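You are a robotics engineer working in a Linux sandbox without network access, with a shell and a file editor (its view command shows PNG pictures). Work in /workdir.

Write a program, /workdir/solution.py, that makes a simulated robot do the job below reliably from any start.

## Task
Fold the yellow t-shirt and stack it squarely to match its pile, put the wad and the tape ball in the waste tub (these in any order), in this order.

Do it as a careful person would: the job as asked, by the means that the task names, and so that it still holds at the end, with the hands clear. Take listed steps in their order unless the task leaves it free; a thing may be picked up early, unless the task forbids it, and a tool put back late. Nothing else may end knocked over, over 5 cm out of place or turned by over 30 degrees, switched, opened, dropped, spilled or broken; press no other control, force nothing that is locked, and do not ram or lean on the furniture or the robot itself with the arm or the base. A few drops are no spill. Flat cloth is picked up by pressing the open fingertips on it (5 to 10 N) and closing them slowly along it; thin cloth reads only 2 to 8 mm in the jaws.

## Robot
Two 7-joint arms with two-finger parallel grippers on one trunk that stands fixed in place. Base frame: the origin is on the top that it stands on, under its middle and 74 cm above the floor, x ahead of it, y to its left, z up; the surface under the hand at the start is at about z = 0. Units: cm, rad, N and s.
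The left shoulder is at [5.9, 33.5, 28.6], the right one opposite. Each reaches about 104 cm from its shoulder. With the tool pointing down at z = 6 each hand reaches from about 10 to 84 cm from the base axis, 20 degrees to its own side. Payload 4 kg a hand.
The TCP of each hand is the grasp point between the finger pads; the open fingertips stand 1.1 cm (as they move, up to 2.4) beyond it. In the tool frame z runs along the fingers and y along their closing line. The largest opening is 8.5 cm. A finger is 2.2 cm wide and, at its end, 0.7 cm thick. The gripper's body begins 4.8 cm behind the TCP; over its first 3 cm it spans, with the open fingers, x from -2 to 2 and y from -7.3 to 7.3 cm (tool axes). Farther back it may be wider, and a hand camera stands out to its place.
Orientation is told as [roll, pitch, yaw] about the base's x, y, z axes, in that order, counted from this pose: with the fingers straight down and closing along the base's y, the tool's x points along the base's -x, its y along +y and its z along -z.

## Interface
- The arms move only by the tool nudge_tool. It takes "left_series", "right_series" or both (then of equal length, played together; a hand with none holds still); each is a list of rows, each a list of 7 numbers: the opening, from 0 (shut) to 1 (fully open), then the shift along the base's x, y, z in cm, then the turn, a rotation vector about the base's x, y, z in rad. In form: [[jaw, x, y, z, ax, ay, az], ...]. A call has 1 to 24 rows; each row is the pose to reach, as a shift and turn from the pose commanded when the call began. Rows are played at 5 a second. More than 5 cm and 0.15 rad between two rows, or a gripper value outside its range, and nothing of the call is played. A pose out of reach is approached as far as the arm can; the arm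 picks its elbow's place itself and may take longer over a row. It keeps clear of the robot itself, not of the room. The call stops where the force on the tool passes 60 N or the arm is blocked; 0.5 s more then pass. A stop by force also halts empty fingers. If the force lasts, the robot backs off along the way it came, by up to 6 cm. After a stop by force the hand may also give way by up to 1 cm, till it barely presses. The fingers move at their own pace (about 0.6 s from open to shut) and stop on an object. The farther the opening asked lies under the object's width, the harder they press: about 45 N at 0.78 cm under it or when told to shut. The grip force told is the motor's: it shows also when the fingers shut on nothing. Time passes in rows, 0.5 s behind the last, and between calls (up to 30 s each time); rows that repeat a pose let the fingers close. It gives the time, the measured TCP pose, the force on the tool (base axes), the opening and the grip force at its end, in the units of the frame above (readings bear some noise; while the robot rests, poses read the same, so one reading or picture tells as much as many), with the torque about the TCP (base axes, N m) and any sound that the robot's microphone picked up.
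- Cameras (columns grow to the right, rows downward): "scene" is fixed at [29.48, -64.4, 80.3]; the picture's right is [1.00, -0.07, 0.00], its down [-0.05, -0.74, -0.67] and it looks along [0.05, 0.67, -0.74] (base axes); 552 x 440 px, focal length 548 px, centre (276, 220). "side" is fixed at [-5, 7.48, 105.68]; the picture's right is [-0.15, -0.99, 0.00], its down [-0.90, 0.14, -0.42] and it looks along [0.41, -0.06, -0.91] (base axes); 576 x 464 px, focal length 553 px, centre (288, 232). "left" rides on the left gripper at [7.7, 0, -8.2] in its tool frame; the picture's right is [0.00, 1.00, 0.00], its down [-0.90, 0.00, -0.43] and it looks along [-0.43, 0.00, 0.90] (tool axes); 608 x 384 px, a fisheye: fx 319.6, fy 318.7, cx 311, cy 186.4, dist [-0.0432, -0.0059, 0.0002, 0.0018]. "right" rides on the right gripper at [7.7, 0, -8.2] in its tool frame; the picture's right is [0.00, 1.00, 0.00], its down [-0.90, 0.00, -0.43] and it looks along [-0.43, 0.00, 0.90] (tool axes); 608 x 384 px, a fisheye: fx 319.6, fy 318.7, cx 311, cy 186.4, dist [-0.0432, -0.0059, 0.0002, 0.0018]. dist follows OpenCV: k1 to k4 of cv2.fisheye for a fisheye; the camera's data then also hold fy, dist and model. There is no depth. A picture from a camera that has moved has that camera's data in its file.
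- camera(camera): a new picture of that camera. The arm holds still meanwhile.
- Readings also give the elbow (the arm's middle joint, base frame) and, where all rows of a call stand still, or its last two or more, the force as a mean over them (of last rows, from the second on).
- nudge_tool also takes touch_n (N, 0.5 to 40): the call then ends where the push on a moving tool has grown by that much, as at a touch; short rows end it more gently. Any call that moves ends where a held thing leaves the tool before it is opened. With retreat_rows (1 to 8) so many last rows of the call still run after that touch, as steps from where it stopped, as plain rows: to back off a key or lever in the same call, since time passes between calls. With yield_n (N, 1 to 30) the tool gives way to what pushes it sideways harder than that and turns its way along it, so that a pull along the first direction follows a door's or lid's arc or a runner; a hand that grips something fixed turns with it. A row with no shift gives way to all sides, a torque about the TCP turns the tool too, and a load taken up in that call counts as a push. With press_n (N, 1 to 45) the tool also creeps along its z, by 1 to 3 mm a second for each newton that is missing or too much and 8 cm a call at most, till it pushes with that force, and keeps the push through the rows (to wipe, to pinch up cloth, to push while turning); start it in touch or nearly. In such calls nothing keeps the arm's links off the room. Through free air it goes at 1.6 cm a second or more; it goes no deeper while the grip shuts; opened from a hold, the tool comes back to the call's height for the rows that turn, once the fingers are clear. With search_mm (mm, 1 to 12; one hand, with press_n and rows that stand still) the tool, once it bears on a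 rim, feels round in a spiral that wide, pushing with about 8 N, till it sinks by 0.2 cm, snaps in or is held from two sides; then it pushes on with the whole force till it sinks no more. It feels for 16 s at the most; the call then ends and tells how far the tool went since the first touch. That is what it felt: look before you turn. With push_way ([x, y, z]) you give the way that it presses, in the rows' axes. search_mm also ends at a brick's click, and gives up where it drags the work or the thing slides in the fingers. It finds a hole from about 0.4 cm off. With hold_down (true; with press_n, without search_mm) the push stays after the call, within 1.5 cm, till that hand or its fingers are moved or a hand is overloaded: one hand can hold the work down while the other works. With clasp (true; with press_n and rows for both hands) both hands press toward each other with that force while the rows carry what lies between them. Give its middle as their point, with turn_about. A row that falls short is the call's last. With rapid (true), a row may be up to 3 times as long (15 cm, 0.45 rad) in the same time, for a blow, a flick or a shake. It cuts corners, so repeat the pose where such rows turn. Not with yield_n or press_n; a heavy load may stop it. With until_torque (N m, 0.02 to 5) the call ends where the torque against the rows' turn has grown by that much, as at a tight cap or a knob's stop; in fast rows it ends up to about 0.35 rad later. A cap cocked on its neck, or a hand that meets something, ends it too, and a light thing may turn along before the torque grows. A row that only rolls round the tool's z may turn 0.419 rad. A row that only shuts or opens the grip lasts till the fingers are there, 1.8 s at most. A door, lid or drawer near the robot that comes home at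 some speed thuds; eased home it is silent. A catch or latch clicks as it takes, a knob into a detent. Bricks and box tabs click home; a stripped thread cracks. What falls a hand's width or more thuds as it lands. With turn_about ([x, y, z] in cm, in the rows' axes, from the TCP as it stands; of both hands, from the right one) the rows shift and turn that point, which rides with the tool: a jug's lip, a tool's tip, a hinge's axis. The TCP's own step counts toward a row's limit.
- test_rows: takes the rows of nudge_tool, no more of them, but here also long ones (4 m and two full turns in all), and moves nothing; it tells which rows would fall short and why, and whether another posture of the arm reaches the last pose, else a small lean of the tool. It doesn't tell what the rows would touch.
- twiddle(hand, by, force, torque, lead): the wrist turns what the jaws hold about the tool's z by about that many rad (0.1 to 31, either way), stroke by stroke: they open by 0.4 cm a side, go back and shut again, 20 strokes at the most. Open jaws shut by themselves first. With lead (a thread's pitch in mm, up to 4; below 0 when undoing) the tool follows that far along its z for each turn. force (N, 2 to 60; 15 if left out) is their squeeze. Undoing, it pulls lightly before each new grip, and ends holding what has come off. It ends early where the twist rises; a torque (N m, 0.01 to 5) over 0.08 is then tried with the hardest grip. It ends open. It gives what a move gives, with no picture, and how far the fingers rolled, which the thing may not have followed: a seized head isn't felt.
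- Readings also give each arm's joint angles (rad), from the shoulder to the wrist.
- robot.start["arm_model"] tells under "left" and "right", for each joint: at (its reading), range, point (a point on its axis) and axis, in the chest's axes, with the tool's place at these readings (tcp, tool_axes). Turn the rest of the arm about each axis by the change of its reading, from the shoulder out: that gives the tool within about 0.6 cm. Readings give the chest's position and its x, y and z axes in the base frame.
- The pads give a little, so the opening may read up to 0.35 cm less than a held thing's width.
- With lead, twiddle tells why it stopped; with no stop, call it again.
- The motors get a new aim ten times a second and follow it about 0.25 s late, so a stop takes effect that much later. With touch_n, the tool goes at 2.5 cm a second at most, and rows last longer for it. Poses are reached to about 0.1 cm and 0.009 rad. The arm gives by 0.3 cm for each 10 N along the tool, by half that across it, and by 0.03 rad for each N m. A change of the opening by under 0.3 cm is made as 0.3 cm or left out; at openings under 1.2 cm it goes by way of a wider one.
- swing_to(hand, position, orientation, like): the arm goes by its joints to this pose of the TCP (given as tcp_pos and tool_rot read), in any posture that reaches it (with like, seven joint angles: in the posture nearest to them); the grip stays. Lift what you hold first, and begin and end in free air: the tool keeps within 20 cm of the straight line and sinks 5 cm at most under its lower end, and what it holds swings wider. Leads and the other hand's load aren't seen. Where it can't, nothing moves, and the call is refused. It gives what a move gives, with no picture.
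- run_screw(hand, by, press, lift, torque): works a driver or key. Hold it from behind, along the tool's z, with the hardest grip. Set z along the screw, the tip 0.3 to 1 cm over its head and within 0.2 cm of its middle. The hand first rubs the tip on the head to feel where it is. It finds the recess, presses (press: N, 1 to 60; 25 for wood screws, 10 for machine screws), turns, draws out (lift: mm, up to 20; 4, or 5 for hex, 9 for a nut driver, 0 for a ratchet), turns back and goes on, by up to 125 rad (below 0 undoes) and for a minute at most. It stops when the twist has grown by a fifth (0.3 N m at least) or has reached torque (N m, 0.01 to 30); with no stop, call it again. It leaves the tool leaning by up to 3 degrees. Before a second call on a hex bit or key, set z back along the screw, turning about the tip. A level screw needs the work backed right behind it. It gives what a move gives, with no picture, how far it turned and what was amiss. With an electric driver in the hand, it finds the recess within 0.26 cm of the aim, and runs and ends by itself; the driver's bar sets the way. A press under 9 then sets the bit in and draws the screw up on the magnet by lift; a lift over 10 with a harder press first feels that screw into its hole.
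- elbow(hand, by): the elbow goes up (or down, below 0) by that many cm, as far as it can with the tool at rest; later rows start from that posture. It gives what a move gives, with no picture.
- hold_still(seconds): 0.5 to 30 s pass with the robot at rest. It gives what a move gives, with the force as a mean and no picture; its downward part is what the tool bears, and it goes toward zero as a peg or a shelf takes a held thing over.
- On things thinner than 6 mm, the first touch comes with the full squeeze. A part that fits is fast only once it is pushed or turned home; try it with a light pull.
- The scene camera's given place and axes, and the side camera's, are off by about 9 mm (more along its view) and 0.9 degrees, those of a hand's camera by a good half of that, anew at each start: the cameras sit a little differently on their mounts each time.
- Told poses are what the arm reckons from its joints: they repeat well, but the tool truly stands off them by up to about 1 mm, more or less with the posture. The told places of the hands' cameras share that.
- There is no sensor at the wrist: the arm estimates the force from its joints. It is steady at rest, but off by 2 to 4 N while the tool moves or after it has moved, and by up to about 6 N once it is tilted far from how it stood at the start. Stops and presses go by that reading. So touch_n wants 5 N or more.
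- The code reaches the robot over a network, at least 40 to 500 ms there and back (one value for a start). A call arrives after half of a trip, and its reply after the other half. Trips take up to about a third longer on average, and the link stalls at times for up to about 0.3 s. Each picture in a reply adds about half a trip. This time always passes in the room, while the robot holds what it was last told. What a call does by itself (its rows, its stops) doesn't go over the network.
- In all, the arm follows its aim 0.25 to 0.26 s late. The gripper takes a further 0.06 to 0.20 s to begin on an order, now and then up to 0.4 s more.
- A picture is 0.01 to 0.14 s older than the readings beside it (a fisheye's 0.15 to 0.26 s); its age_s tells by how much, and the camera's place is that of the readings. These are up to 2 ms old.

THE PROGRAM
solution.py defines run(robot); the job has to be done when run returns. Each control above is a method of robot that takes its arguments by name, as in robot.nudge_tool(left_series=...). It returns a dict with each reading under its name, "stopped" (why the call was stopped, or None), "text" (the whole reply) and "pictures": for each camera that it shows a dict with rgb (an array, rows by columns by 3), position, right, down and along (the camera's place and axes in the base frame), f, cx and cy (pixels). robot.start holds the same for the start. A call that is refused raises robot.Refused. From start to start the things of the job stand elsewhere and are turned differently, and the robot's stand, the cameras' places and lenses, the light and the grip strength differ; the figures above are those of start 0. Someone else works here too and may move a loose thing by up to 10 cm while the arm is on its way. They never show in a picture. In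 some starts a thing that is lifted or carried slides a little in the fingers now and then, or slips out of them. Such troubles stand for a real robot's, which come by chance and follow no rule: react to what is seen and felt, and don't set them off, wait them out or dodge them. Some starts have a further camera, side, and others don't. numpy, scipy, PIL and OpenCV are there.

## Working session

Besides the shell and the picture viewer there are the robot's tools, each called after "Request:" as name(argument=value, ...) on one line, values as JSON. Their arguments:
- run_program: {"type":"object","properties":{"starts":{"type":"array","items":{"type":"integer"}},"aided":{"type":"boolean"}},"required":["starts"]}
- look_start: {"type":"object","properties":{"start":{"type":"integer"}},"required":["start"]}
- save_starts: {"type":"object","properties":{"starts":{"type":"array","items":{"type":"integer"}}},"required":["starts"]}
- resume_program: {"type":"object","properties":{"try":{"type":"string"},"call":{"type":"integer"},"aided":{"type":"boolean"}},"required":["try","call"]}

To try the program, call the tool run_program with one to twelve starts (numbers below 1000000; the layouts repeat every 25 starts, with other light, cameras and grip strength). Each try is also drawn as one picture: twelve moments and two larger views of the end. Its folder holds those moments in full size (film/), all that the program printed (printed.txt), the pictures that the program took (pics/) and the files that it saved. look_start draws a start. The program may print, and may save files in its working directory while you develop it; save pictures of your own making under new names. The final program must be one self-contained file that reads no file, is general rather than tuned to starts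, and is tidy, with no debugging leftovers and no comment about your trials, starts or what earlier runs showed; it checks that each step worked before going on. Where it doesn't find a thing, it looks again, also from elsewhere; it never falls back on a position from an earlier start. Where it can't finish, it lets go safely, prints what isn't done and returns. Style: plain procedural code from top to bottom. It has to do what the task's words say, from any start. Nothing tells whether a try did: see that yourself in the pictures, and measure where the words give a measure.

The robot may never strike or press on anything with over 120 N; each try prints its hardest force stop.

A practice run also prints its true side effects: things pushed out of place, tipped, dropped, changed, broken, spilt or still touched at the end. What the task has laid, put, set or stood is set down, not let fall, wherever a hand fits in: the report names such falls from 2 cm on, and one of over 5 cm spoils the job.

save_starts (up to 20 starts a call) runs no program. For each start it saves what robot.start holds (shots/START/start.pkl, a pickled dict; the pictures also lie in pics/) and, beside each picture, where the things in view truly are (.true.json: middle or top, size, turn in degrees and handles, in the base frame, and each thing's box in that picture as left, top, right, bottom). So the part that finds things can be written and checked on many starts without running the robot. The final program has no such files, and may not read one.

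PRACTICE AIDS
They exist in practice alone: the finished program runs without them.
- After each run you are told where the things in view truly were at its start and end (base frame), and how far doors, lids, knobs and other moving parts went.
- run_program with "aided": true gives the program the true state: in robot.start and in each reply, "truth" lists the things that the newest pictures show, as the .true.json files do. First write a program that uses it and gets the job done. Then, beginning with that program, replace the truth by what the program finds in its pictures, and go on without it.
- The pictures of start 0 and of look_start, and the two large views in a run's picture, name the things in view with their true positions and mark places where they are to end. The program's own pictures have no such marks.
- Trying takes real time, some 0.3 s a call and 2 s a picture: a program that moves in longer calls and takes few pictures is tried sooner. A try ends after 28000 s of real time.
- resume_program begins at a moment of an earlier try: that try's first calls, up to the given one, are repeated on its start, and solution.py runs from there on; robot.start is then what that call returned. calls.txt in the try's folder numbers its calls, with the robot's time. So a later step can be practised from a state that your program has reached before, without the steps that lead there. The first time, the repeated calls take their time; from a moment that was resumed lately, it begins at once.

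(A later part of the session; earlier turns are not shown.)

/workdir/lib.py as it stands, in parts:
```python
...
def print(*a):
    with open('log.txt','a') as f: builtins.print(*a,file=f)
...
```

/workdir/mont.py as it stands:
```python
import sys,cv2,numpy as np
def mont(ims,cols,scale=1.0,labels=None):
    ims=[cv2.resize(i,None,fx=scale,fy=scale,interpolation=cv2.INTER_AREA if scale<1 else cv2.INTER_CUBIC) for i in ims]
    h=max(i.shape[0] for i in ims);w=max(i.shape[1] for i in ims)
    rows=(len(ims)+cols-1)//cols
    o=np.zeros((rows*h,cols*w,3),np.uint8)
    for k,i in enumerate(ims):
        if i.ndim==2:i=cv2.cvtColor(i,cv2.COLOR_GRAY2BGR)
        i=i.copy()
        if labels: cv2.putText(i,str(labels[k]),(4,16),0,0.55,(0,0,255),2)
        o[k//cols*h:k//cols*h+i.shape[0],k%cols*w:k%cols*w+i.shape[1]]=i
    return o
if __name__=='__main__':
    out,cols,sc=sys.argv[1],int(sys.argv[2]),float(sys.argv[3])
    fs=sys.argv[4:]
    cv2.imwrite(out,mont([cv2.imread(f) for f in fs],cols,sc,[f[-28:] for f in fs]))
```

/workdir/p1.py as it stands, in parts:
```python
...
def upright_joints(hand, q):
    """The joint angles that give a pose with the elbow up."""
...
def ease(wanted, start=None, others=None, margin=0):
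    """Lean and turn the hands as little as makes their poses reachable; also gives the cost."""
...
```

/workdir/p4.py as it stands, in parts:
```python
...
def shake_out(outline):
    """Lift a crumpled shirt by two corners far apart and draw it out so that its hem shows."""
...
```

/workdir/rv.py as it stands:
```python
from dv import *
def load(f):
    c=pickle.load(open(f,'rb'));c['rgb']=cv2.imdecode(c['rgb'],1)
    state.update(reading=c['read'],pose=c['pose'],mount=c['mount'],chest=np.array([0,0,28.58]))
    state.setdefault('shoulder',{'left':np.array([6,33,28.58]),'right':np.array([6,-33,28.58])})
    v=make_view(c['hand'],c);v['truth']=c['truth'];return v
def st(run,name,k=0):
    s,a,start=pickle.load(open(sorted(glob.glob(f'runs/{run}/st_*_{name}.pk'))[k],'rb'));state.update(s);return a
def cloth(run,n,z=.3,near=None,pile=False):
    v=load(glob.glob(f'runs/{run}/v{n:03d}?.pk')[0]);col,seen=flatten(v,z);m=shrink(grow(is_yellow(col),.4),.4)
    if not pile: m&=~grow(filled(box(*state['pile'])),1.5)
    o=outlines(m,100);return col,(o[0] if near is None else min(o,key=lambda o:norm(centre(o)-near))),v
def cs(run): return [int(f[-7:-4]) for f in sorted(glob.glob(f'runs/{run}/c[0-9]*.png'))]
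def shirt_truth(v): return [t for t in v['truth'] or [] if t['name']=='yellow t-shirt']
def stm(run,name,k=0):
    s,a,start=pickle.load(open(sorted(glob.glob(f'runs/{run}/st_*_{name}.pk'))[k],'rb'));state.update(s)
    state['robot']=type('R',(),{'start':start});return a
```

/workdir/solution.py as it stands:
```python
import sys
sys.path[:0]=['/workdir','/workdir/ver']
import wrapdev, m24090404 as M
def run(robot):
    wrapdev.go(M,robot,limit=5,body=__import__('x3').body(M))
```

```bash
cd /workdir && cat p2.py p3.py
```

```text
# ---------------------------------------------------------------------------- seeing

def past_fingers(right, down, jaw):
    """Whether pixels, counted from a hand picture's centre, see past the gripper."""
    between = (abs(right) < 84 - 0.1 * down) & (jaw > 8)
    fingers = (down > 42 - 1.5 * (8.5 - jaw)) & (abs(right) < 115 + 0.9 * down) & ~between
    return (np.hypot(right, down) < 295) & (abs(down) < 180) & ~fingers


def make_view(hand, picture):
    """A picture with the bench's colour taken as white, and a mask of where the robot is not."""
    rgb = np.float32(picture["rgb"])
    view = {"hand": hand, "place": np.array(picture["position"], float), "lens": picture,
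            "axes": np.array([picture["right"], picture["down"], picture["along"]], float)}
    rows, columns = np.indices(rgb.shape[:2])
    right, down = columns - picture["cx"], rows - picture["cy"]
    angle = np.hypot(right, down) / picture["f"] + 1e-6
    rays = np.dstack([right, down, angle * picture["f"] / np.tan(angle + 0.05 * angle ** 3)])
    rays = rays / norm(rays)[..., None] @ view["axes"]
    clear = angle < 0.96
    for arm in HANDS:
        for ball in arm_balls(arm, state["pose"][arm], read(arm, "elbow"))[12 * (arm == hand):]:
            toward = ball[:3] - view["place"]
            clear &= rays @ toward < np.sqrt(max(toward @ toward - (ball[3] + 1) ** 2, 0))
    pale = rgb[clear & (rgb.min(2) > 0.7 * rgb.max(2))]
    white = np.median(pale[pale.sum(1) >= np.median(pale.sum(1))], 0)
    colour = rgb / white
    gripper = ~past_fingers(right, down, state["pose"][hand][6])
    gripper &= (colour.max(2) < 0.55) & (np.ptp(colour, 2) < 0.1)
    return {**view, "colour": colour, "clear": np.uint8(clear & ~grow(gripper, 0.5))}


def take_view(hand):
    return make_view(hand, state["robot"].camera(camera=hand)["pictures"][hand])


def camera_pose(view, errors=None):
    """The camera's place and axes, with the error of its mount taken out."""
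    error = (errors or state["mount"])[view["hand"]]
    return view["place"] + error[:3] @ view["axes"], rotation(error[3:]).T @ view["axes"]


def project(view, points):
    place, axes = camera_pose(view)
    lens, local = view["lens"], (points - place) @ axes.T
    off_axis = np.maximum(norm(local[..., :2]), 1e-9)
    angle = np.arctan2(off_axis, local[..., 2])
    scale = angle * np.polyval([*lens["dist"][::-1], 1], angle ** 2) / off_axis
    pixels = local[..., :2] * scale[..., None] * [lens["f"], lens["fy"]] + [lens["cx"], lens["cy"]]
    return np.float32(pixels - 0.5)


def flatten(view, z):
    """The view on the bench's grid at height z, and where it shows that grid."""
    pixels = project(view, at_height(GRID, z))
    return (cv2.remap(view["colour"], pixels, None, cv2.INTER_LINEAR, borderMode=cv2.BORDER_REPLICATE),
            cv2.remap(view["clear"], pixels, None, cv2.INTER_NEAREST) > 0)


def calibrate(views):
    """The errors of the cameras' mounts that make the rays to common features meet."""
    sift = cv2.SIFT_create(1500, contrastThreshold=0.012, enable_precise_upscale=True)
    features = []
    for view in views:
        colour, seen = flatten(view, 4)
        grey = np.uint8(np.clip(180 * colour.mean(2), 0, 255))
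        keys, marks = sift.detectAndCompute(grey, np.uint8(shrink(seen, 1.6)))
        if len(keys) > 1:
            points = at_height(CORNER + np.array([key.pt for key in keys]) / PER_CM, 4)
            place, axes = camera_pose(view)
            rays = (points - place) @ axes.T
            features.append((view, points, rays / norm(rays)[:, None], marks))
    pairs = []
    for one, two in itertools.combinations(features, 2):
        matches = [(best.queryIdx, best.trainIdx)
                   for best, second in cv2.BFMatcher().knnMatch(one[3], two[3], k=2)
                   if best.distance < 0.7 * second.distance
                   and norm(one[1][best.queryIdx] - two[1][best.trainIdx]) < 5]
        if matches and norm(one[0]["place"] - two[0]["place"]) > 4:
            first, second = np.transpose(matches)
            pairs.append((one[0], one[2][first], two[0], two[2][second]))

    def errors(x):
        return dict(zip(HANDS, x.reshape(2, 6) * [0.3, 0.3, 0.4, 0.006, 0.006, 0.006]))

    def residuals(x, tolerance):
        misses = [x]
        for view_a, rays_a, view_b, rays_b in pairs:
            (from_a, axes_a), (from_b, axes_b) = (camera_pose(v, errors(x)) for v in (view_a, view_b))
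            a, b = rays_a @ axes_a, rays_b @ axes_b
            across_a, across_b = np.cross(from_b - from_a, a), np.cross(from_b - from_a, b)
            miss = (across_a * b).sum(1) / np.hypot(norm(across_a), norm(across_b)) / tolerance
            misses.append(np.sign(miss) * np.sqrt(2 * np.log1p(miss ** 2)))
        return np.concatenate(misses)

    x = np.zeros(12)
    for tolerance in (0.01, 0.003, 0.0015):
        x = least_squares(residuals, x, args=(tolerance,)).x
    state["mount"] = errors(x)


def disc(radius):
    return cv2.getStructuringElement(cv2.MORPH_ELLIPSE, (2 * round(radius * PER_CM) + 1,) * 2)


def grow(mask, radius):
    return cv2.dilate(np.uint8(mask), disc(radius)) > 0


def shrink(mask, radius):
    return cv2.erode(np.uint8(mask), disc(radius)) > 0


def filled(outline):
    cells = np.int32(np.round((outline - CORNER) * PER_CM))
    return cv2.fillPoly(np.zeros(GRID.shape[:2], np.uint8), [cells], 1) > 0


def sample(layer, points):
    cells = np.moveaxis((points - CORNER)[..., ::-1] * PER_CM, -1, 0)
    return ndimage.map_coordinates(np.float32(layer), cells, order=1, mode="nearest")


def area(outline):
    return cv2.contourArea(np.float32(outline))


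def centre(outline):
    moments = cv2.moments(np.float32(outline))
    return np.array([moments["m10"], moments["m01"]]) / moments["m00"]


def outlines(mask, least):
    """Anticlockwise outlines of the mask's parts that are over `least` cm2, largest first."""
    found = cv2.findContours(np.uint8(mask), cv2.RETR_EXTERNAL, cv2.CHAIN_APPROX_NONE)[0]
    found = [CORNER + cells[::-1, 0] / PER_CM for cells in found]
    return sorted((outline for outline in found if area(outline) > least), key=area, reverse=True)


def is_yellow(colour):
    red, green, blue = np.moveaxis(colour, -1, 0)
    return grow(shrink((blue < 0.6 * green) & (green > 0.68 * red) & (green < red), 0.2), 0.2)


def is_brown(colour):
    red, green, blue = np.moveaxis(colour, -1, 0)
    return (blue < 0.55 * red) & (green < 0.7 * red) & (red > 0.2)


def is_grey(colour):
    return colour.min(-1) > 0.8 * colour.max(-1)


def is_bench(colour):
    return is_grey(colour) & (colour.mean(-1) > 0.5)


def blue_patches(colour, outline):
    """Outlines of the blue part of the print, which is on the front of a shirt."""
    return outlines(filled(outline) & (colour[..., 2] > 1.25 * colour[..., 0]), 12)


def square_corners(outline, leg):
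    """The outline's right-angled corners with straight legs: (flaw, place, way along each leg)."""
    closed = np.vstack([outline, outline[:1]])
    along = np.r_[0, np.cumsum(norm(np.diff(closed, axis=0)))]
    points = np.column_stack([np.interp(np.arange(0, along[-1], 0.1), along, c) for c in closed.T])
    points = ndimage.gaussian_filter1d(points, 1.5, axis=0, mode="wrap")
    ahead, behind = (np.roll(points, shift, 0) - points for shift in (-20, 20))
    angle = (heading(behind.T) - heading(ahead.T)) % (2 * np.pi)
    sharpest = angle == ndimage.minimum_filter1d(angle, 30, mode="wrap")
    corners = []
    for i in np.flatnonzero(sharpest & (angle < 2.4)):
        legs = [points.take(i + sign * np.arange(3 + leg, 10 * leg, dtype=int), 0, mode="wrap")
                for sign in (1, -1)]
        fits = [np.linalg.svd(part - part.mean(0), full_matrices=False) for part in legs]
        ways = np.array([fit.Vh[0] * np.sign(fit.Vh[0] @ (part[-1] - part[0]))
                         for fit, part in zip(fits, legs)])
        if abs(ways[0] @ ways[1]) < 0.6:
            back = np.linalg.solve(ways.T * [1, -1], legs[0].mean(0) - legs[1].mean(0))[0]
            place = legs[0].mean(0) - back * ways[0]
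            crooked = sum(fit.S[1] / fit.S[0] for fit in fits)
            blunt = norm(points - place).min() / leg
            corners.append((abs(ways[0] @ ways[1]) + 2 * crooked + blunt, place, ways))
    return corners


def blur(layer, width):
    return cv2.GaussianBlur(np.float32(layer), (0, 0), width * PER_CM)


def merged(views, heights, measure):
    """Per cell, the views' median of a measure's least value over the heights; nan where unseen."""
    layers = []
    for view in views:
        flats = [flatten(view, z) for z in heights]
        layers.append(np.min([np.where(seen, measure(colour), np.nan) for colour, seen in flats], 0))
    return np.ma.median(np.ma.masked_invalid(layers), 0).filled(np.nan)


# ---------------------------------------------------------------------------- looking

def hidden_share(q, points):
    """The share of the points that the camera of a hand in this pose would not show."""
    x, y, z = ((at_height(points, 1) - q[:3]) @ tool_axes(q) - CAMERA).T
    down, along = -0.9 * x - 0.43 * z, -0.43 * x + 0.9 * z
    scale = 315 * np.arctan2(np.hypot(y, down), along) / np.hypot(y, down)
    return 1 - past_fingers(y * scale, down * scale, q[6]).mean()


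def look_at(points, height, attempt=0, hands=HANDS, jaw=8.5):
    """A view of the points from above; every further attempt looks from somewhere else."""
    middle = (points.min(0) + points.max(0)) / 2
    over, height = middle + 4 * min(attempt, 2) * unit(2.4 * attempt), height + 4 * attempt
    choices = []
    for hand in hands:
        rest = {OTHER[hand]: out_of_the_way(OTHER[hand], middle)}
        for turn, back in itertools.product(np.linspace(-2.4, 2.4, 7), (0, 0.22)):
            yaw = easy_yaw(hand, over) + turn
            q = pose(over + back * height * unit(yaw), height, yaw, -(0.2 + back) * unit(yaw), jaw)
            q[:3] -= tool_axes(q) @ CAMERA
            eased, cost = ease({hand: q}, others=rest)
            slant = norm((q[:3] + tool_axes(eased[hand]) @ CAMERA)[:2] - over) / height
            cost += 20 * hidden_share(eased[hand], points) + 8 * slant ** 2 + 0.2 * abs(turn)
            cost += 0.1 * max(25 - cdist(arm_balls(OTHER[hand], rest[OTHER[hand]])[:15, :2], points).min(), 0)
            choices.append((cost, hand, {**eased, **rest}))
    _, hand, goals = cheapest(choices)
    travel(goals)
    return take_view(hand)


def ring(middle, radius):
    return middle + radius * unit(np.linspace(0, 2 * np.pi, 16, endpoint=False)).T


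def fit_tub(views, about):
    """The frame of the dark grey box of the tub's size that is headed about so, or None."""
    dark = merged(views, (0, TUB_HEIGHT), lambda colour: 1 - colour.max(2))
    tinted = merged(views, (3,), lambda colour: blur(np.ptp(colour, 2) / (colour.max(2) + 0.05), 0.3))
    likely = (blur((dark > 0.3) & (tinted < 0.25), 4) > 0.45) & (norm(GRID) > 20)
    places = GRID[::2, ::2][likely[::2, ::2], None]
    dark = blur(np.nan_to_num(dark, nan=0.5), 0.15)
    inside, outside = (np.concatenate(np.linspace(corners, np.roll(corners, 1, 0), 14)[1:-1])
                       for corners in (box(np.zeros(3), TUB_SIZE + more) for more in (-0.9, 0.9)))
    fits = [(-0.09, None)]
    for turned in (about + np.linspace(-0.6, 0.6, 31))[:, None] * UP if len(places) else []:
        steps = sample(dark, on_bench(turned, inside) + places) - sample(dark, on_bench(turned, outside) + places)
        # The side that is in the wall's shadow counts little.
        contrast = np.sort(np.minimum(steps, 0.3).reshape(len(places), -1, 4).mean(1)) @ [0.1, 0.3, 0.3, 0.3]
        fits.append((-contrast.max(), turned + np.r_[places[contrast.argmax(), 0], 0]))
    return cheapest(fits)[1]


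def fit_litter(name, views, allowed):
    """The place of the white creased wad or of the brown ball within the allowed cells, or None."""
    score = 0
    for view in views:
        colour, seen = flatten(view, 1.8)
        if name == "wad":
            grey = blur(colour.mean(2), 0.15)
            plain = ~grow(shrink(~is_bench(colour), 0.5), 1.7)
            sign = np.minimum(abs(grey - blur(grey, 0.5)) / 0.03, 1) * plain
        else:
            sign = is_brown(colour)
        spot = blur(sign, 1.2) - 1.5 * blur(sign, 4)
        score = score + spot * ((spot > 0.08) & shrink(seen, 2) & allowed)
    if score.max() < 0.15:
        return None
    peak = GRID[np.unravel_index(score.argmax(), score.shape)]
    return GRID[(norm(GRID - peak) < 4) & (score > 0.4 * score.max())].mean(0)


def inside_walls(margin):
    return (GRID @ state["walls"][:, :2].T < state["walls"][:, 2] - margin).all(2)


def fit_parcels(views):
    """Heading and distance of the row of parcels: the line along which colour sets in most sharply."""
    cells, rises = GRID[merged(views, (0,), is_grey) < 0.5], []
    for angle in np.radians(np.arange(-70, 70, 0.5)):
        counts, distances = np.histogram(cells @ unit(angle), 280, (30, 100))
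        rise = ndimage.gaussian_filter1d(np.float32(counts), 3, order=1)
        rises.append((rise.max(), angle, distances[rise.argmax()]))
    return max(rises)[1:]


def map_room(views, ahead, depth):
    """Set the arms' limits, and how far each cell is from the nearest thing beside the shirt."""
    forward, left, tub, heap = unit(ahead), unit(ahead + QUARTER), state["tub"], state["shirt"]
    state["parcels"] = np.array([[*forward, depth]])
    state["walls"] = np.array([[*left, tub[:2] @ left + TUB_SIZE[1] / 2 + 3], [*forward, depth + 11],
                               [*-left, max(49, 36 - centre(heap) @ left)]])
    bare = shrink(grow((merged(views, (0,), is_bench) >= 0.5) | grow(filled(heap), 3), 0.6), 0.6)
    feet = norm(GRID[:, :, None] - [shoulder("left")[:2], shoulder("right")[:2], [0, 0]]).min(2)
    bare = (bare | (feet < 9)) & (feet > 5.5) & inside_walls([0, 11, 0])
    parts = ndimage.label(shrink(grow(bare, 2.8), 4) & inside_walls([2, 12, 2]) & (feet > 12))[0]
    state["bench"] = (parts == np.bincount(parts[parts > 0]).argmax()) & ~filled(box(tub, TUB_SIZE + 2))
    for name in LITTER:
        state[name] = fit_litter(name, views, state["bench"])
        if state[name] is not None:
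            bare &= norm(GRID - state[name]) > LITTER_RADIUS
    inward, outward = (ndimage.distance_transform_edt(mask) for mask in (bare, ~bare))
    state["room"] = (inward - outward) / PER_CM


def take_stock(views):
    """Find the tub, the pile and the crumpled shirt in the views; tells whether all are there."""
    calibrate(views)
    ahead, depth = fit_parcels(views)
    tub = fit_tub(views, ahead)
    yellow = outlines(shrink(grow(merged(views, (2,), is_yellow) >= 0.5, 0.8), 0.8), 150)[:2]
    if tub is None or len(yellow) < 2:
        return False
    heap, pile = sorted(yellow, key=lambda outline: area(outline) / rectangle(outline, 0)[1].prod())
    state.update(tub=tub, shirt=heap, pile=rectangle(pile, ahead))
    state["size"] = np.sort(state["pile"][1])[::-1]
    map_room(views, ahead, depth)
    return True


def survey():
    """Look over the bench with both hands, from more places if something is missing."""
    views = [make_view(hand, state["robot"].start["pictures"][hand]) for hand in HANDS]
    start = dict(state["pose"])
    middle = (start["left"][1] + start["right"][1]) / 2
    for ahead, aside, turn in ((42, 15, 1.5), (43, 19, 0), (32, 25, -0.5), (52, 15, 0.5), (27, 14, 0)):
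        goals = {}
        for hand, q in start.items():
            xy = np.array([ahead, middle + SIDE[hand] * aside])
            yaw = easy_yaw(hand, xy) + turn * np.sign(q[3] - easy_yaw(hand, q[:2]))
            goals[hand] = pose(xy, 40, yaw, -0.25 * unit(yaw), 8.5)
        travel(goals)
        views += [take_view(hand) for hand in HANDS]
        if len(views) > 4 and take_stock(views):
            return
    require(False, "the shirt, its pile or the tub is not to be seen")


def see_cloth(expected, z, without=None):
    """Colours and outline of the yellow cloth near where it is expected, seen whole from above."""
    for attempt in range(5):
        reach = norm(expected - centre(expected)).max()
        margin = centre(expected) + (1 + 3 / reach) * (expected - centre(expected))
        colour, seen = flatten(look_at(margin, np.clip(30 + reach, 42, 56), attempt), z)
        cloth = shrink(grow(is_yellow(colour), 0.4), 0.4)
        found = outlines(cloth if without is None else cloth & ~grow(filled(without), 1.5), 100)
        if found:
            expected = min(found, key=lambda outline: norm(centre(outline) - centre(margin)))
            if sample(shrink(seen, 0.5), expected).mean() > 0.995 - 0.02 * attempt:
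                return colour, expected
    return require(False, "the cloth is not to be seen")


def see_shirt(z=0.3):
    colour, state["shirt"] = see_cloth(state["shirt"], z, without=box(*state["pile"]))
    return colour, state["shirt"]


def see_pile():
    """The pile's frame, headed for its collar (away from the print), and its size."""
    colour, outline = see_cloth(box(*state["pile"]), PILE_HEIGHT - 1)
    patches = blue_patches(colour, outline)
    require(patches, "the pile's print is not to be seen")
    state["pile"] = rectangle(outline, heading(centre(outline) - centre(patches[0])))
    return state["pile"]


def see_tub(jaw=8.5):
    """The tub's frame and the view that shows it."""
    for attempt in range(4):
        view = look_at(box(state["tub"], TUB_SIZE + 6), 36, attempt, ["left"], jaw)
        tub = fit_tub([view], state["tub"][2])
        if tub is not None and norm(tub[:2] - state["tub"][:2]) < 15:
            state["tub"] = tub
            return tub, view
    return require(False, "the tub is not to be seen")


def see_litter(name):
    """Look where the thing was last seen, then all over the bench."""
    places = [] if state[name] is None else [state[name]] * 2
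    places += list(on_bench(state["tub"], [[12, -12], [12, -38], [-10, -12], [0, -60]]))
    for attempt, place in enumerate(places):
        view = look_at(ring(place, 12), 38, min(attempt, 1))
        state[name] = fit_litter(name, [view], state["bench"] & (norm(GRID - place) < 25))
        if state[name] is not None:
            return state[name]
    return require(False, f"the {name} is not to be seen")
```

```bash
cd /workdir && cat wrapdev.py mk.py dv.py ed.py; tail -n 30 runs/038_start68/log.txt | cut -c1-330; cat runs/038_start68/printed.txt | tail -20 | cut -c1-300
```

```text
import sys,os,time,pickle,traceback,builtins
import numpy as np,cv2
np.set_printoptions(suppress=True,precision=1,linewidth=250)
def go(M,robot,body=None,resume=None,limit=3):
    S=M.state;t0=time.time();N={'call':0 if resume is None else resume[1],'pic':0}
    def log(*a):
        with open('log.txt','a') as f: builtins.print(*a,file=f)
    def short(x):
        if isinstance(x,np.ndarray): return np.array2string(x,precision=2) if x.size<9 else f'<{x.shape}>'
        if isinstance(x,(tuple,list)): return '('+', '.join(map(short,x))+')' if len(x)<5 else f'<{len(x)}>'
        if isinstance(x,dict): return '{'+','.join(map(str,x))[:12]+'}'
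        if isinstance(x,float): return f'{x:.2f}'
        return str(x)
    class R:
        start=robot.start;Refused=robot.Refused
        def __getattr__(s,name):
            def f(**k):
                try: r=getattr(robot,name)(**k)
                except robot.Refused as e: log('   ! refused',name,str(e)[:200]);raise
                N['call']+=1
                if r.get('truth'): N['truth']=r['truth']
                if name!='camera':
                    log(f"    #{N['call']} {name[:5]} {len(k.get('left_series') or k.get('right_series') or [])} t={r['time_s']:.0f}",*[f"| {np.array(r[h+'_tcp_pos'])} F{np.array(r[h+'_contact_force']).round()} w{r[h+'_width']} e{np.array(r[h+'_elbow']).round()} j7 {r[h+'_joint angles'][6]:.1f}" for h in M.HANDS if h+'_series' in k or k.get('hand')==h])
                    for l in r['text'].split('\n'):
                        if not(l.startswith(('left_','right_','chest','time_s','hardest','stops so')) or 'joints allow' in l or not l.strip()): log('   !',l[:240])
                    if r['stopped']: log('   ! STOP',r['stopped'])
                return r
            return f
    def traced(name):
        g=getattr(M,name)
        def f(*a,**k):
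            if name in SAVE: pickle.dump(({k:v for k,v in S.items() if k!='robot'},a,dict(robot.start,pictures=None) if resume is None else N['start']),open(f"st_{N['call']:03d}_{name}.pk",'wb'));log(f"> {name} at #{N['call']}")
            r=g(*a,**k)
            log(f"{name}{short(a)[:60]} -> {short(r)} #{N['call']} wall={time.time()-t0:.0f}",*([[float(M.read(h,'width')) for h in a[0]]] if name in('pinch','scoop') else []))
            if name in('carry','pinch','scoop','fold_side','fold_hem_up','lies_flat','covers_pile') and (r is None or r is False or r is np.False_):
                N['fails']=N.get('fails',0)+(1 if name in('pinch','scoop','lies_flat') else 4)
                if N['fails']>=limit: raise KeyError('dev abort')
            return r
        setattr(M,name,f)
    SAVE=('spread_shirt','fold_side','fold_hem_up','turn_onto_pile','covers_pile','put_in_tub')
    for n in SAVE+('take_stock','best_place','find_hem','lies_flat','pinch','scoop','carry','see_pile','see_tub','see_litter','pick_up','lies_in_tub','shake_out','lay_by_hem','draw_in','unfold')+tuple(getattr(M,'_T',())):
        if hasattr(M,n): traced(n)
    tv=M.make_view
    def make_view(hand,p):
        v=tv(hand,p);N['pic']+=1
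        pickle.dump({**p,'rgb':cv2.imencode('.png',p['rgb'])[1],'hand':hand,'pose':dict(S['pose']),'mount':S['mount'],'truth':N.pop('truth',None),'read':{k:x for k,x in S['reading'].items() if k not in('pictures','truth','text','arm_model')}},open(f"v{N['call']:03d}{hand[0]}.pk",'wb'))
        return v
    M.make_view=make_view
    sc=M.see_cloth
    def see_cloth(*a,**k):
        col,out=sc(*a,**k);c=M.centre(out);im=np.uint8(np.clip(col*190,0,255))
        cv2.polylines(im,[np.int32(np.round((M.box(*S['pile'])-M.CORNER)*M.PER_CM))],True,(255,0,0))
        im=cv2.getRectSubPix(im,(360,360),tuple(map(float,((c-M.CORNER)*M.PER_CM).round())))
        cv2.imwrite(f"c{N['call']:03d}.png",im.transpose(1,0,2)[::-1,::-1,::-1])
        f,s=M.rectangle(out,0);log(f"  cloth #{N['call']} rect {f[:2]} {np.degrees(f[2]):.0f} {s} area {M.area(out):.0f}")
        return col,out
    M.see_cloth=see_cloth
    r=R()
    try:
        if resume is None: (body or M.run)(r)
        else:
            import glob
            st,args,N['start']=pickle.load(open(sorted(glob.glob(f'/workdir/runs/{resume[0]}/st_{resume[1]:03d}_*.pk'))[0],'rb'))
            R.start=N['start'];S.update(st,robot=r,reading=robot.start);body(*args)
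    except Exception: log(traceback.format_exc());builtins.print(traceback.format_exc()[-60:])
    log('END wall',round(time.time()-t0))
"""mk.py [python expression for go's further arguments]: writes a dev solution.py"""
import sys,time,shutil,os
import dv
os.makedirs('/workdir/ver',exist_ok=True);n='m'+time.strftime('%d%H%M%S');shutil.copy('/workdir/main.py',f'/workdir/ver/{n}.py')
open('/workdir/solution.py','w').write(f'''import sys
sys.path[:0]=['/workdir','/workdir/ver']
import wrapdev, {n} as M
def run(robot):
    wrapdev.go(M,robot,{sys.argv[1] if len(sys.argv)>1 else ''})
''')
import pickle,glob,numpy as np,cv2,types,sys,time
from mont import mont
np.set_printoptions(suppress=True,precision=2,linewidth=200)
def build():
    src=''.join(open(f'/workdir/p{i}.py').read() for i in range(1,9) if glob.glob(f'/workdir/p{i}.py'))
    open('/workdir/main.py','w').write(src.rstrip()+'\n')
import os
if not os.environ.get("NOBUILD"): build()
import main as M
from main import *
def setup(read):
    state.update(reading=read,shoulder={'left':np.array([6,33,28.58]),'right':np.array([6,-33,28.58])},chest=np.array([0,0,28.58]))
    state.setdefault('mount',{h:np.zeros(6) for h in HANDS});state.setdefault('walls',np.array([[0,1,46.]]))
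    state['pose']={h:measured_pose(h,8.5) for h in HANDS};state['wanted']=dict(state['pose'])
def old_view(f):
    c=pickle.load(open(f,'rb'));setup(c['read']);v=make_view('left' if '_left_' in f else 'right',c);v['truth']=c.get('truth');return v
def show(im,box=None,s=1):
    if im.dtype==bool: im=np.uint8(im)*255
    elif im.dtype!=np.uint8: im=np.uint8(np.clip(im*190,0,255))
    if im.ndim==2: im=np.dstack([im]*3)
    if box is not None:
        a=np.int32((np.array(box).reshape(2,2).T-CORNER)*PER_CM);a=np.maximum(a,0);im=im[a[0,1]:a[1,1],a[0,0]:a[1,0]]
    im=np.ascontiguousarray(im.transpose(1,0,2)[::-1,::-1,::-1])
    return cv2.resize(im,None,fx=s,fy=s,interpolation=cv2.INTER_AREA if s<1 else cv2.INTER_CUBIC)
def draw(im,P,col=(1.3,0,0),closed=True,t=1):
    P=np.int32(np.round((np.atleast_2d(P)[:,:2]-CORNER)*PER_CM))
    if len(P)==1: cv2.circle(im,tuple(P[0].tolist()),2*t,col,-1)
    else: cv2.polylines(im,[P],closed,col,t)
def save(ims,cols,labels=None): cv2.imwrite('/workdir/v/a.png',mont(ims,cols,1,labels))
import glob
def rep(a,b,n=1):
    hit=[f for f in sorted(glob.glob('/workdir/p[0-9].py')) if a in open(f).read()]
    assert len(hit)==1 or (n==0 and hit),(a,hit)
    for f in hit:
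        s=open(f).read();assert n==0 or s.count(a)==n,(a,s.count(a));open(f,'w').write(s.replace(a,b))
def fn(src):
    """replace whole top-level functions by name"""
    import re
    for part in re.split(r'\n\n\n(?=def )',src.strip('\n')):
        name=re.match(r'def (\w+)',part)[1]
        for f in sorted(glob.glob('/workdir/p[0-9].py')):
            s=open(f).read();m=re.search(r'^def '+name+r'\(.*?(?=\n\n\n|\n*\Z)',s,re.S|re.M)
            if m: open(f,'w').write(s[:m.start()]+part+s[m.end():]);last=(f,part);break
        else:
            s=open(last[0]).read();open(last[0],'w').write(s.replace(last[1],last[1]+'\n\n\n'+part));last=(last[0],part)
def rm(name):
    import re
    for f in sorted(glob.glob('/workdir/p[0-9].py')):
        s=open(f).read();m=re.search(r'\n\n\ndef '+name+r'\(.*?(?=\n\n\n|\n*\Z)',s,re.S)
        if m: open(f,'w').write(s[:m.start()]+s[m.end():]);return
    assert 0,name
    r=g(*a,**k)
  File "/workdir/ver/m24090404.py", line 1067, in spread_shirt
    shake_out(outline)
    ~~~~~~~~~^^^^^^^^^
  File "/workdir/wrapdev.py", line 33, in f
    r=g(*a,**k)
  File "/workdir/ver/m24090404.py", line 1026, in shake_out
    carry(ways)
    ~~~~~^^^^^^
  File "/workdir/wrapdev.py", line 33, in f
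    r=g(*a,**k)
  File "/workdir/ver/m24090404.py", line 910, in carry
    arrived = not all(len(way) for way in ahead.values()) or move(ahead, step=3)
                                                             ~~~~^^^^^^^^^^^^^^^
  File "/workdir/ver/m24090404.py", line 398, in move
    return play(steps[1:], **options)
  File "/workdir/ver/m24090404.py", line 368, in play
    state["reading"] = state["robot"].nudge_tool(**series, **options)
                       ~~~~~~~~~~~~~~~~~~~~~~~~~^^^^^^^^^^^^^^^^^^^^^
  File "/workdir/wrapdev.py", line 18, in f
    try: r=getattr(robot,name)(**k)
           ~~~~~~~~~~~~~~~~~~~^^^^^
           ~~~~~~~~~~~~^^
Refused: row 1 steps farther than a row can; nothing moved

END wall 565

Refused: row 1 steps farther than a row can; nothing moved
```

```bash
cd /workdir && head -n 60 runs/038_start68/log.txt | grep -v File | cut -c1-300
```

```text
    #1 swing 0 t=6 | [42.1 25.9 42.3] F[-1.  0. -0.] w8.51 e[12. 34. 70.] j7 1.7
    #2 swing 0 t=9 | [42.4 -5.2 42.4] F[ 0. -1. -2.] w8.51 e[ 19. -27.  68.] j7 1.6
    #5 swing 0 t=17 | [42.4 29.3 42.3] F[-1.  0. -1.] w8.51 e[ 4. 34. 71.] j7 0.0
    #6 swing 0 t=23 | [42.5 -9.  42.3] F[ 1. -0. -1.] w8.51 e[ 10. -31.  70.] j7 0.0
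take_stock(<6>) -> True #8 wall=59
unfold() -> None #8 wall=59
> spread_shirt at #8
    #9 swing 0 t=40 | [44.  33.  20.4] F[-1. -0.  0.] w8.51 e[18. 34. 69.] j7 0.0
    #10 swing 0 t=46 | [ 12.4 -18.1  32.6] F[ 0. -1. -1.] w8.51 e[ -4. -44.  68.] j7 1.5
  cloth #11 rect [  9.1 -13.6] -7 [16.4 24.5] area 292
find_hem(<(381, 2)>) -> (None, None) #11 wall=76
best_place(<(8, 2)>, ((48, 46.00, 38), (8, 32, 1.50)), <function shake -> [  8.   -12.     0.52] #11 wall=109
    #12 swing 0 t=73 | [  5.4 -22.9  16.1] F[ 1.  1. -1.] w8.51 e[  8. -24.  70.] j7 -0.1
    #13 swing 0 t=79 | [11.5 -2.2 16.2] F[ 0.  1. -0.] w8.51 e[11. 25. 70.] j7 1.7
    #14 nudge 1 t=81 | [11.4 -2.2 16.2] F[-1.  0. -0.] w2.96 e[11. 26. 70.] j7 1.7 | [  5.3 -22.9  16.1] F[ 0.  1. -1.] w3.04 e[  8. -24.  70.] j7 -0.1
    #15 nudge 5 t=87 | [11.5 -2.2  3.1] F[1. 1. 0.] w2.96 e[37. 21. 54.] j7 2.2 | [  5.3 -22.9   3.1] F[ 0. -0.  1.] w3.04 e[10. -7. 61.] j7 -0.1
    #16 nudge 6 t=90 | [11.8 -2.4  2.7] F[ 4. -1.  8.] w0.19 e[38. 21. 53.] j7 2.2 | [  5.3 -23.    2.9] F[ 1. -0. 10.] w0.29 e[10. -6. 61.] j7 -0.1
pinch({left,right}) -> True #16 wall=194 [0.19, 0.29]
    #17 nudge 4 t=93 | [10.9 -2.8 11.2] F[-0.  1.  0.] w0.19 e[33. 25. 60.] j7 2.7 | [  5.3 -22.6  11.1] F[-1. -1. -2.] w0.29 e[  7. -20.  69.] j7 -0.2
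    #18 nudge 3 t=94 | [10.7 -3.1 17.8] F[ 0.  0. -2.] w0.19 e[33. 29. 60.] j7 2.8 | [  5.2 -22.4  17.7] F[-0.  0. -2.] w0.29 e[  6. -31.  71.] j7 -0.4
    #19 nudge 1 t=96 | [10.7 -3.2 19.9] F[-1. -0. -1.] w0.19 e[33. 30. 61.] j7 2.8 | [  5.1 -22.3  19.9] F[ 0. -0. -0.] w0.29 e[  7. -35.  71.] j7 -0.5
    #20 elbow 0 t=98 | [10.7 -3.1 19.9] F[-1. -0. -1.] w0.19 e[27. 31. 65.] j7 3.0
   ! left hand out of reach, approached as far as the arm can: row 1
   ! refused swing_to it found no way there; nothing moved
    #21 nudge 4 t=107 | [15.6  2.6 35.1] F[-1.  1. -1.] w0.19 e[23. 33. 67.] j7 3.1 | [ 12.6 -22.1  35.1] F[-0. -1. -3.] w0.29 e[  7. -50.  67.] j7 0.1
    #22 elbow 0 t=108 | [15.6  2.6 35.1] F[-1.  1. -1.] w0.19 e[23. 33. 67.] j7 3.1
   ! left hand out of reach, approached as far as the arm can: row 1
   ! refused swing_to it found no way there; nothing moved
    #23 nudge 3 t=114 | [19.6  8.3 42.4] F[-0. -0.  0.] w0.19 e[29. 37. 64.] j7 2.9 | [ 19.2 -21.3  42.4] F[-2. -1. -1.] w0.29 e[  8. -49.  67.] j7 0.4
    #24 elbow 0 t=116 | [ 19.2 -21.3  42.4] F[-1. -2. -2.] w0.29 e[  5. -48.  68.] j7 0.5
   ! right hand out of reach, approached as far as the arm can: row 1
    #25 swing 0 t=120 | [ 19.2 -21.3  42.4] F[-1. -2. -1.] w0.29 e[ -3. -42.  69.] j7 0.8
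    #26 nudge 11 t=136 | [32.9 28.9 43.5] F[-0. -1. -0.] w0.19 e[24. 55. 60.] j7 3.0 | [ 55.6 -10.6  43.3] F[-2.  0. -2.] w0.29 e[ 26. -20.  63.] j7 1.7
   ! refused nudge_tool row 1 steps farther than a row can; nothing moved
Traceback (most recent call last):
```

```bash
cd /workdir && awk '/> turn_onto_pile/{p=1} p' runs/038_start22/log.txt | cut -c1-260 | head -50; cat t28.py; cat t27.py
```

```text
> turn_onto_pile at #80
    #81 swing 0 t=352 | [28.7 27.8 35.2] F[ 4.  1. -0.] w8.51 e[ 2. 36. 70.] j7 -2.1
    #82 swing 0 t=353 | [ 44.  -32.9  20.4] F[-2.  1. -0.] w3.01 e[ 18. -34.  69.] j7 -0.0
  cloth #83 rect [28.6 33.1] 8 [21.8 18. ] area 359
see_pile() -> ([28.58 33.13  0.14], [21.79 17.99]) #83 wall=1418
    #84 swing 0 t=358 | [19.8  0.7 34.6] F[ 2.  2. -2.] w8.51 e[ 7. 32. 71.] j7 -1.1
    #85 swing 0 t=359 | [ 43.4 -39.6  20.4] F[0. 1. 1.] w3.01 e[ 18. -36.  69.] j7 0.0
  cloth #86 rect [25.6 -0.6] -10 [22.5 20.2] area 418
    #87 swing 0 t=364 | [38.   5.4 16.3] F[ 1. -1. -0.] w8.51 e[19. 24. 67.] j7 -1.9
    #88 swing 0 t=371 | [ 35.2 -10.5  16.4] F[ 1. -0.  1.] w3.01 e[ 16. -26.  69.] j7 -2.3
    #89 nudge 1 t=372 | [38.1  5.4 16.4] F[ 1. -0. -1.] w4.45 e[19. 24. 67.] j7 -1.9 | [ 35.3 -10.5  16.4] F[ 1. -0.  1.] w4.42 e[ 16. -26.  69.] j7 -2.3
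    #90 nudge 15 t=376 | [36.3  5.7  3.2] F[4. 3. 5.] w0.77 e[33. 19. 58.] j7 -1.7 | [ 33.5 -10.1   3.2] F[2. 0. 6.] w0.7 e[ 32. -23.  60.] j7 -1.9
scoop<5> -> True #90 wall=1487 [0.77, 0.7]
    #91 nudge 24 t=383 | [33.4 25.6 30.9] F[ 2.  0. -2.] w0.7 e[ 4. 35. 71.] j7 -1.6 | [33.1  9.1 30.8] F[0. 1. 0.] w0.64 e[ 16. -21.  68.] j7 -2.5
    #92 nudge 8 t=385 | [41.5 43.3 30.8] F[ 1.  0. -2.] w0.7 e[15. 32. 70.] j7 -1.1 | [43.6 26.7 30.8] F[-0.  1. -1.] w0.64 e[26. -7. 55.] j7 -2.4
carry({left,right}) -> True #92 wall=1606
    #93 hold_ 0 t=389
    #94 nudge 18 t=394 | [19.3 40.5  7.8] F[4. 2. 2.] w0.77 e[21. 43. 66.] j7 -0.1 | [21.4 23.8  7.9] F[1. 2. 1.] w0.64 e[16. -5. 58.] j7 -2.7
carry({left,right}) -> True #94 wall=1698
    #95 nudge 4 t=396 | [17.7 40.  17.8] F[ 1.  0. -4.] w3.04 e[ 3. 33. 70.] j7 -0.8 | [19.8 23.8 17.6] F[-1. -1.  1.] w3.04 e[14. -8. 62.] j7 -2.7
turn_onto_pile([12.19  2.65 -0.18]) -> True #95 wall=1717
> covers_pile at #95
    #96 swing 0 t=402 | [17.7 40.  17.8] F[ 2.  2. -3.] w3.04 e[ 4. 32. 71.] j7 -0.7
    #97 swing 0 t=411 | [ 44.  -33.   20.4] F[ 2.  3. -0.] w3.04 e[ 18. -34.  69.] j7 -0.0
    #98 swing 0 t=416 | [28.8 27.2 39.5] F[ 3.  4. -1.] w3.04 e[ 1. 36. 70.] j7 -2.1
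    #99 nudge 1 t=418 | [28.8 27.2 39.5] F[ 3.  4. -1.] w8.48 e[ 1. 36. 70.] j7 -2.1 | [ 44.  -33.   20.4] F[ 2.  3. -0.] w3.04 e[ 18. -34.  69.] j7 -0.0
  cloth #100 rect [28.8 33.7] 13 [23.3 20.4] area 421
covers_pile() -> True #100 wall=1757
END wall 1757
from t27 import *
for r in sys.argv[1:]:
  for d in sorted(glob.glob(f'runs/{r}*')):
    run=d[5:];L=open(d+'/log.txt').read()
    if 'covers_pile' not in L: continue
    frame=st(run,'turn_onto_pile')[0];near=centre(state['shirt']);stm(run,'covers_pile');pile,size=state['pile']
    ways=state['folds'][-1][0];n=int(re.findall(r'scoop.*#(\d+)',L)[-1]);n0=int(re.findall(r'> fold_side at #(\d+)',L)[0])
    g0=between(ways['left'][0,:2],ways['right'][0,:2]);g1=between(ways['left'][-1,:2],ways['right'][-1,:2])
    a=truths(run,'yellow t-shirt',n)[-1];b=truths(run,'yellow t-shirt')[-1];f=truths(run,'yellow t-shirt',n0)[-1]
    P=in_frame(g0,state['shirt']);e=[P[abs(P[:,1]-y)<1,0].max() for y in(7,-7)]
    s=''
    for i in (0,-4,-1):
        q=ease({h:w[i] for h,w in ways.items()})[0];s+=' '+str(np.array([(q[h]-ways[h][i])[3:6] for h in HANDS]).ravel())
    print(run[1:3],run[9:].ljust(2),'flat neck',in_frame(frame,f['neck'][:2]),f"turn {np.degrees(g1[2]-g0[2]):.0f} shift",in_frame(g1,g0[:2]).round(),'fold edge',np.array(e),f"delta {in_frame(g1,b['neck'][:2])[1]-in_frame(g0,a['neck'][:2])[1]:.1f}",s)
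from rv import *
import re
np.set_printoptions(precision=1)
def truths(run,name,upto=999):
    out=[]
    for f in sorted(glob.glob(f'runs/{run}/v*.pk')):
        if int(f[-7:-4])<=upto: out+=[x for x in pickle.load(open(f,'rb'))['truth'] or [] if x['name']==name]
    return out
if __name__=='__main__':
 for r in sys.argv[1:]:
  for d in sorted(glob.glob(f'runs/{r}*')):
    run=d[5:];L=open(d+'/log.txt').read()
    if 'covers_pile' not in L: continue
    frame=st(run,'turn_onto_pile')[0];near=centre(state['shirt']);st(run,'covers_pile');pile,size=state['pile']
    ways=state['folds'][-1][0];n=int(re.findall(r'scoop.*#(\d+)',L)[-1])
    g0=between(ways['left'][0,:2],ways['right'][0,:2]);g1=between(ways['left'][-1,:2],ways['right'][-1,:2])
    a=truths(run,'yellow t-shirt',n)[-1];b=truths(run,'yellow t-shirt')[-1]
    p=[x for x in truths(run,'folded yellow t-shirt') if list(x.values())[1][2]>2][-1]
    if 0: print(p)
    tp=np.r_[list(p.values())[1][:2],np.radians([v for k,v in p.items() if 'turn' in k or 'yaw' in k][0]+90)]
    def cn(t,f):
        c=in_frame(f,np.array(t['corners'])[:,:2]);return c[np.argsort(np.arctan2(*(c-c.mean(0)).T[::-1]))].ravel()
    print(run[1:3],run[9:].ljust(2),'pile err',in_frame(tp,pile[:2]),f'{np.degrees(wrap(pile[2]-tp[2])):.1f}',size,'| before neck',in_frame(g0,a['neck'][:2]),'c',in_frame(g0,a['centre'][:2]),'| after neck',in_frame(g1,b['neck'][:2]),'c',in_frame(g1,b['centre'][:2]),'| true',cn(b,tp),in_frame(tp,b['neck'][:2]),b['top_z'])
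```

```bash
cd /workdir && ls runs/038_start68 runs/038_start68/film | head -60; tail -n 8 runs/038_start68/calls.txt | cut -c1-300; cat rv.py; cat x3.py x6.py x2.py
```

```text
runs/038_start68:
c011.png
calls.txt
film
film.png
log.txt
pics
printed.txt
solution.py
st_008_spread_shirt.pk
v000l.pk
v000r.pk
v003l.pk
v004r.pk
v007l.pk
v008r.pk
v011r.pk

runs/038_start68/film:
00_0s.png
01_5s.png
02_17s.png
03_23s.png
04_40s.png
05_73s.png
06_79s.png
07_93s.png
08_98s.png
09_107s.png
10_136s.png
11_137s.png
19 96.0 s nudge_tool
20 98.3 s elbow
21 106.7 s nudge_tool
22 108.1 s elbow
23 114.4 s nudge_tool
24 116.3 s elbow
25 119.5 s swing_to
26 135.9 s nudge_tool
from dv import *
def load(f):
    c=pickle.load(open(f,'rb'));c['rgb']=cv2.imdecode(c['rgb'],1)
    state.update(reading=c['read'],pose=c['pose'],mount=c['mount'],chest=np.array([0,0,28.58]))
    state.setdefault('shoulder',{'left':np.array([6,33,28.58]),'right':np.array([6,-33,28.58])})
    v=make_view(c['hand'],c);v['truth']=c['truth'];return v
def st(run,name,k=0):
    s,a,start=pickle.load(open(sorted(glob.glob(f'runs/{run}/st_*_{name}.pk'))[k],'rb'));state.update(s);return a
def cloth(run,n,z=.3,near=None,pile=False):
    v=load(glob.glob(f'runs/{run}/v{n:03d}?.pk')[0]);col,seen=flatten(v,z);m=shrink(grow(is_yellow(col),.4),.4)
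    if not pile: m&=~grow(filled(box(*state['pile'])),1.5)
    o=outlines(m,100);return col,(o[0] if near is None else min(o,key=lambda o:norm(centre(o)-near))),v
def cs(run): return [int(f[-7:-4]) for f in sorted(glob.glob(f'runs/{run}/c[0-9]*.png'))]
def shirt_truth(v): return [t for t in v['truth'] or [] if t['name']=='yellow t-shirt']
def stm(run,name,k=0):
    s,a,start=pickle.load(open(sorted(glob.glob(f'runs/{run}/st_*_{name}.pk'))[k],'rb'));state.update(s)
    state['robot']=type('R',(),{'start':start});return a
def body(M):
    def f(robot):
        M.begin(robot);M.survey();M.fold_and_stack()
    return f
import cv2
def body(M,start=0):
    def f(frame,side=1):
        p=M.rub;n=[0]
        def rub(w,c):
            r=p(w,c)
            if len(c)>2:
                M.let_go(w)
                for h in w: cv2.imwrite(f'e{n[0]}.png',M.state['robot'].camera(camera=h)['pictures'][h]['rgb'][...,::-1]);n[0]+=1
            return r
        M.rub=rub
        all(g() for g in [lambda:M.fold_side(frame,1),lambda:M.fold_side(frame,-1),lambda:M.fold_hem_up(frame),lambda:M.turn_onto_pile(frame),M.covers_pile][start:])
    return f
def body(M):
    def f(robot):
        M.begin(robot);M.survey()
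        for n in M.LITTER: M.put_in_tub(n)
    return f
```

```bash
cd /workdir && cat > x7.py <<'E'
import numpy as np
def run(robot):
    r=robot.start
    for h in ('left','right'): print(r[h+'_joint angles'],r[h+'_tool_rot'],r[h+'_tcp_pos'])
E
cp x7.py solution.py; cat > t31.py <<'E'
from rv import *
stm('038_start68','spread_shirt');P=dict(state['pose'])
col,o,v=cloth('038_start68',11)
M.best_place=lambda *a:np.array([8,-12,.52])
def pinch(ways):
    eb=None
    for i in range(len(ways['left'])):
        w={h:ways[h][i] for h in HANDS};e,c=ease(w,eb);eb={h:(e[h]-w[h])[3:6] for h in HANDS}
        print(i,w['left'][:4],eb['left'],upright_joints('left',e['left']),'|',w['right'][:4],eb['right'],round(c,1))
M.pinch=pinch
M.shake_out(o)
E
python t31.py
```

```text
0 [ 7.66 87.54  0.    1.85] [ 0. -0. -0.] [-1.54  0.88  0.    1.48  0.    0.79  2.83] | [19.51 46.29  0.   -1.29] [-0.03 -0.07  0.31] 0.3
1 [ 7.93 86.58 18.    1.85] [ 0.    0.02 -0.  ] [-1.55  0.62  0.    1.33 -0.02  1.2   2.84] | [19.23 47.25 18.   -1.29] [-0.   -0.09  0.43] 0.6
2 [16.63 65.6  40.    1.91] [0. 0. 0.] [-1.26  0.07  0.    1.41  0.    1.66  2.49] | [25.97 39.21 40.   -1.23] [-0.03  0.04  0.52] 0.9
3 [22.2  54.01 40.    1.97] [0. 0. 0.] [-0.91 -0.11  0.    1.59  0.    1.67  2.08] | [35.83 21.77 40.   -1.17] [-0.01  0.05  0.2 ] 0.2
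4 [27.63 41.75 40.    2.03] [0. 0. 0.] [-0.38 -0.19  0.    1.65  0.    1.68  1.49] | [45.83  5.01 40.   -1.11] [-0.    0.    0.01] 0.0
5 [33.02 28.83 41.    2.09] [0. 0. 0.] [ 0.15 -0.09  0.    1.54  0.    1.69  0.9 ] | [ 55.88 -11.09  41.    -1.05] [-0.01  0.11 -0.13] 0.1
6 [38.23 31.81 38.    2.09] [0. 0. 0.] [0.04 0.02 0.   1.53 0.   1.59 1.01] | [61.08 -8.11 38.   -1.05] [-0.    0.2  -0.18] 0.2
7 [19.14 20.88 28.    2.09] [0. 0. 0.] [ 0.75 -0.3   0.    2.11 -0.    1.33  0.3 ] | [ 41.99 -19.04  28.    -1.05] [ 0. -0. -0.] 0.0
8 [ 9.22 14.05 16.    2.09] [0. 0. 0.] [ 1.4  -0.1   0.    2.4   0.    0.83 -0.35] | [ 31.08 -24.14  16.    -1.05] [ 0. -0. -0.] 0.0
9 [7.36 7.22 4.   2.09] [-0.05 -0.16 -0.06] [ 1.3   0.41  0.    2.47 -0.62  0.3   0.4 ] | [ 24.26 -22.28   4.    -1.05] [-0.   -0.08 -0.05] 0.4
10 [6.99 5.86 1.5  2.09] [-0.11 -0.3  -0.12] [ 1.14  0.55  0.    2.48 -1.22  0.34  1.22] | [ 22.89 -21.91   1.5   -1.05] [-0.01 -0.1  -0.12] 1.7
```

Request:
resume_program(try="038_start68", call=26)

```text
start 68: the program ran to its end; ended at 135 s after 0 calls; force stops 0; side effects: returned tee is still touched; picture: runs/039_start68/film.png
truly, at the start (base frame, cm): yellow t-shirt middle [9.1, -13.4, 3.2], its own corners (two of the hem, then the upper outer ends) [[3.3, -8.0, 0.1], [8.9, -12.7, 0.1], [5.2, -23.8, 0.1], [11.0, -4.2, 0.1]], the middle of its top edge [13.2, -21.1, 0.5], 20% lying open; wad middle [47.8, 20.5, 1.8], turned 116.0 degrees; waste tub top [57.1, 38.7, 0.4], turned -135.0 degrees; tape ball middle [58.5, 10.4, 1.7], turned -163.0 degrees; returned parcel middle [58.4, -8.9, 3.0], turned -136.0 degrees; folded yellow t-shirt middle [30.6, 34.5, 3.1], turned -118.0 degrees; returned parcel middle [38.6, -28.7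, 3.8], turned -134.0 degrees; folded yellow t-shirt middle [31.0, 35.2, 1.0], turned -120.0 degrees; waste tub middle [57.1, 38.7, 3.0], turned -135.0 degrees
truly, at the end (base frame, cm): yellow t-shirt middle [44.4, 8.5, 30.7], its own corners (two of the hem, then the upper outer ends) [[38.0, 19.8, 10.6], [52.4, -5.2, 12.8], [55.7, -10.5, 41.0], [32.4, 29.1, 39.2]], the middle of its top edge [45.4, 8.6, 31.0], 17% lying open; wad middle [47.8, 20.5, 1.8], turned 116.0 degrees; waste tub top [57.1, 38.7, 0.4], turned -135.0 degrees; tape ball middle [58.5, 10.4, 1.7], turned -163.0 degrees; returned parcel middle [58.4, -8.9, 3.0], turned -136.0 degrees; folded yellow t-shirt middle [30.6, 34.5, 3.1], turned -118.0 degrees; folded yellow t-shirt middle [31.0, 35.2, 1.0], turned -120.0 degrees
[-0.826, 0.764, -2.253, 1.525, -2.484, -2.056, 2.948] [-0.004, 0.003, 2.093] [32.88, 28.88, 43.4]
[0.602, 0.592, 0.244, 0.648, 0.026, 1.864, 1.702] [0.031, -0.166, -1.049] [55.64, -10.59, 43.34]
```

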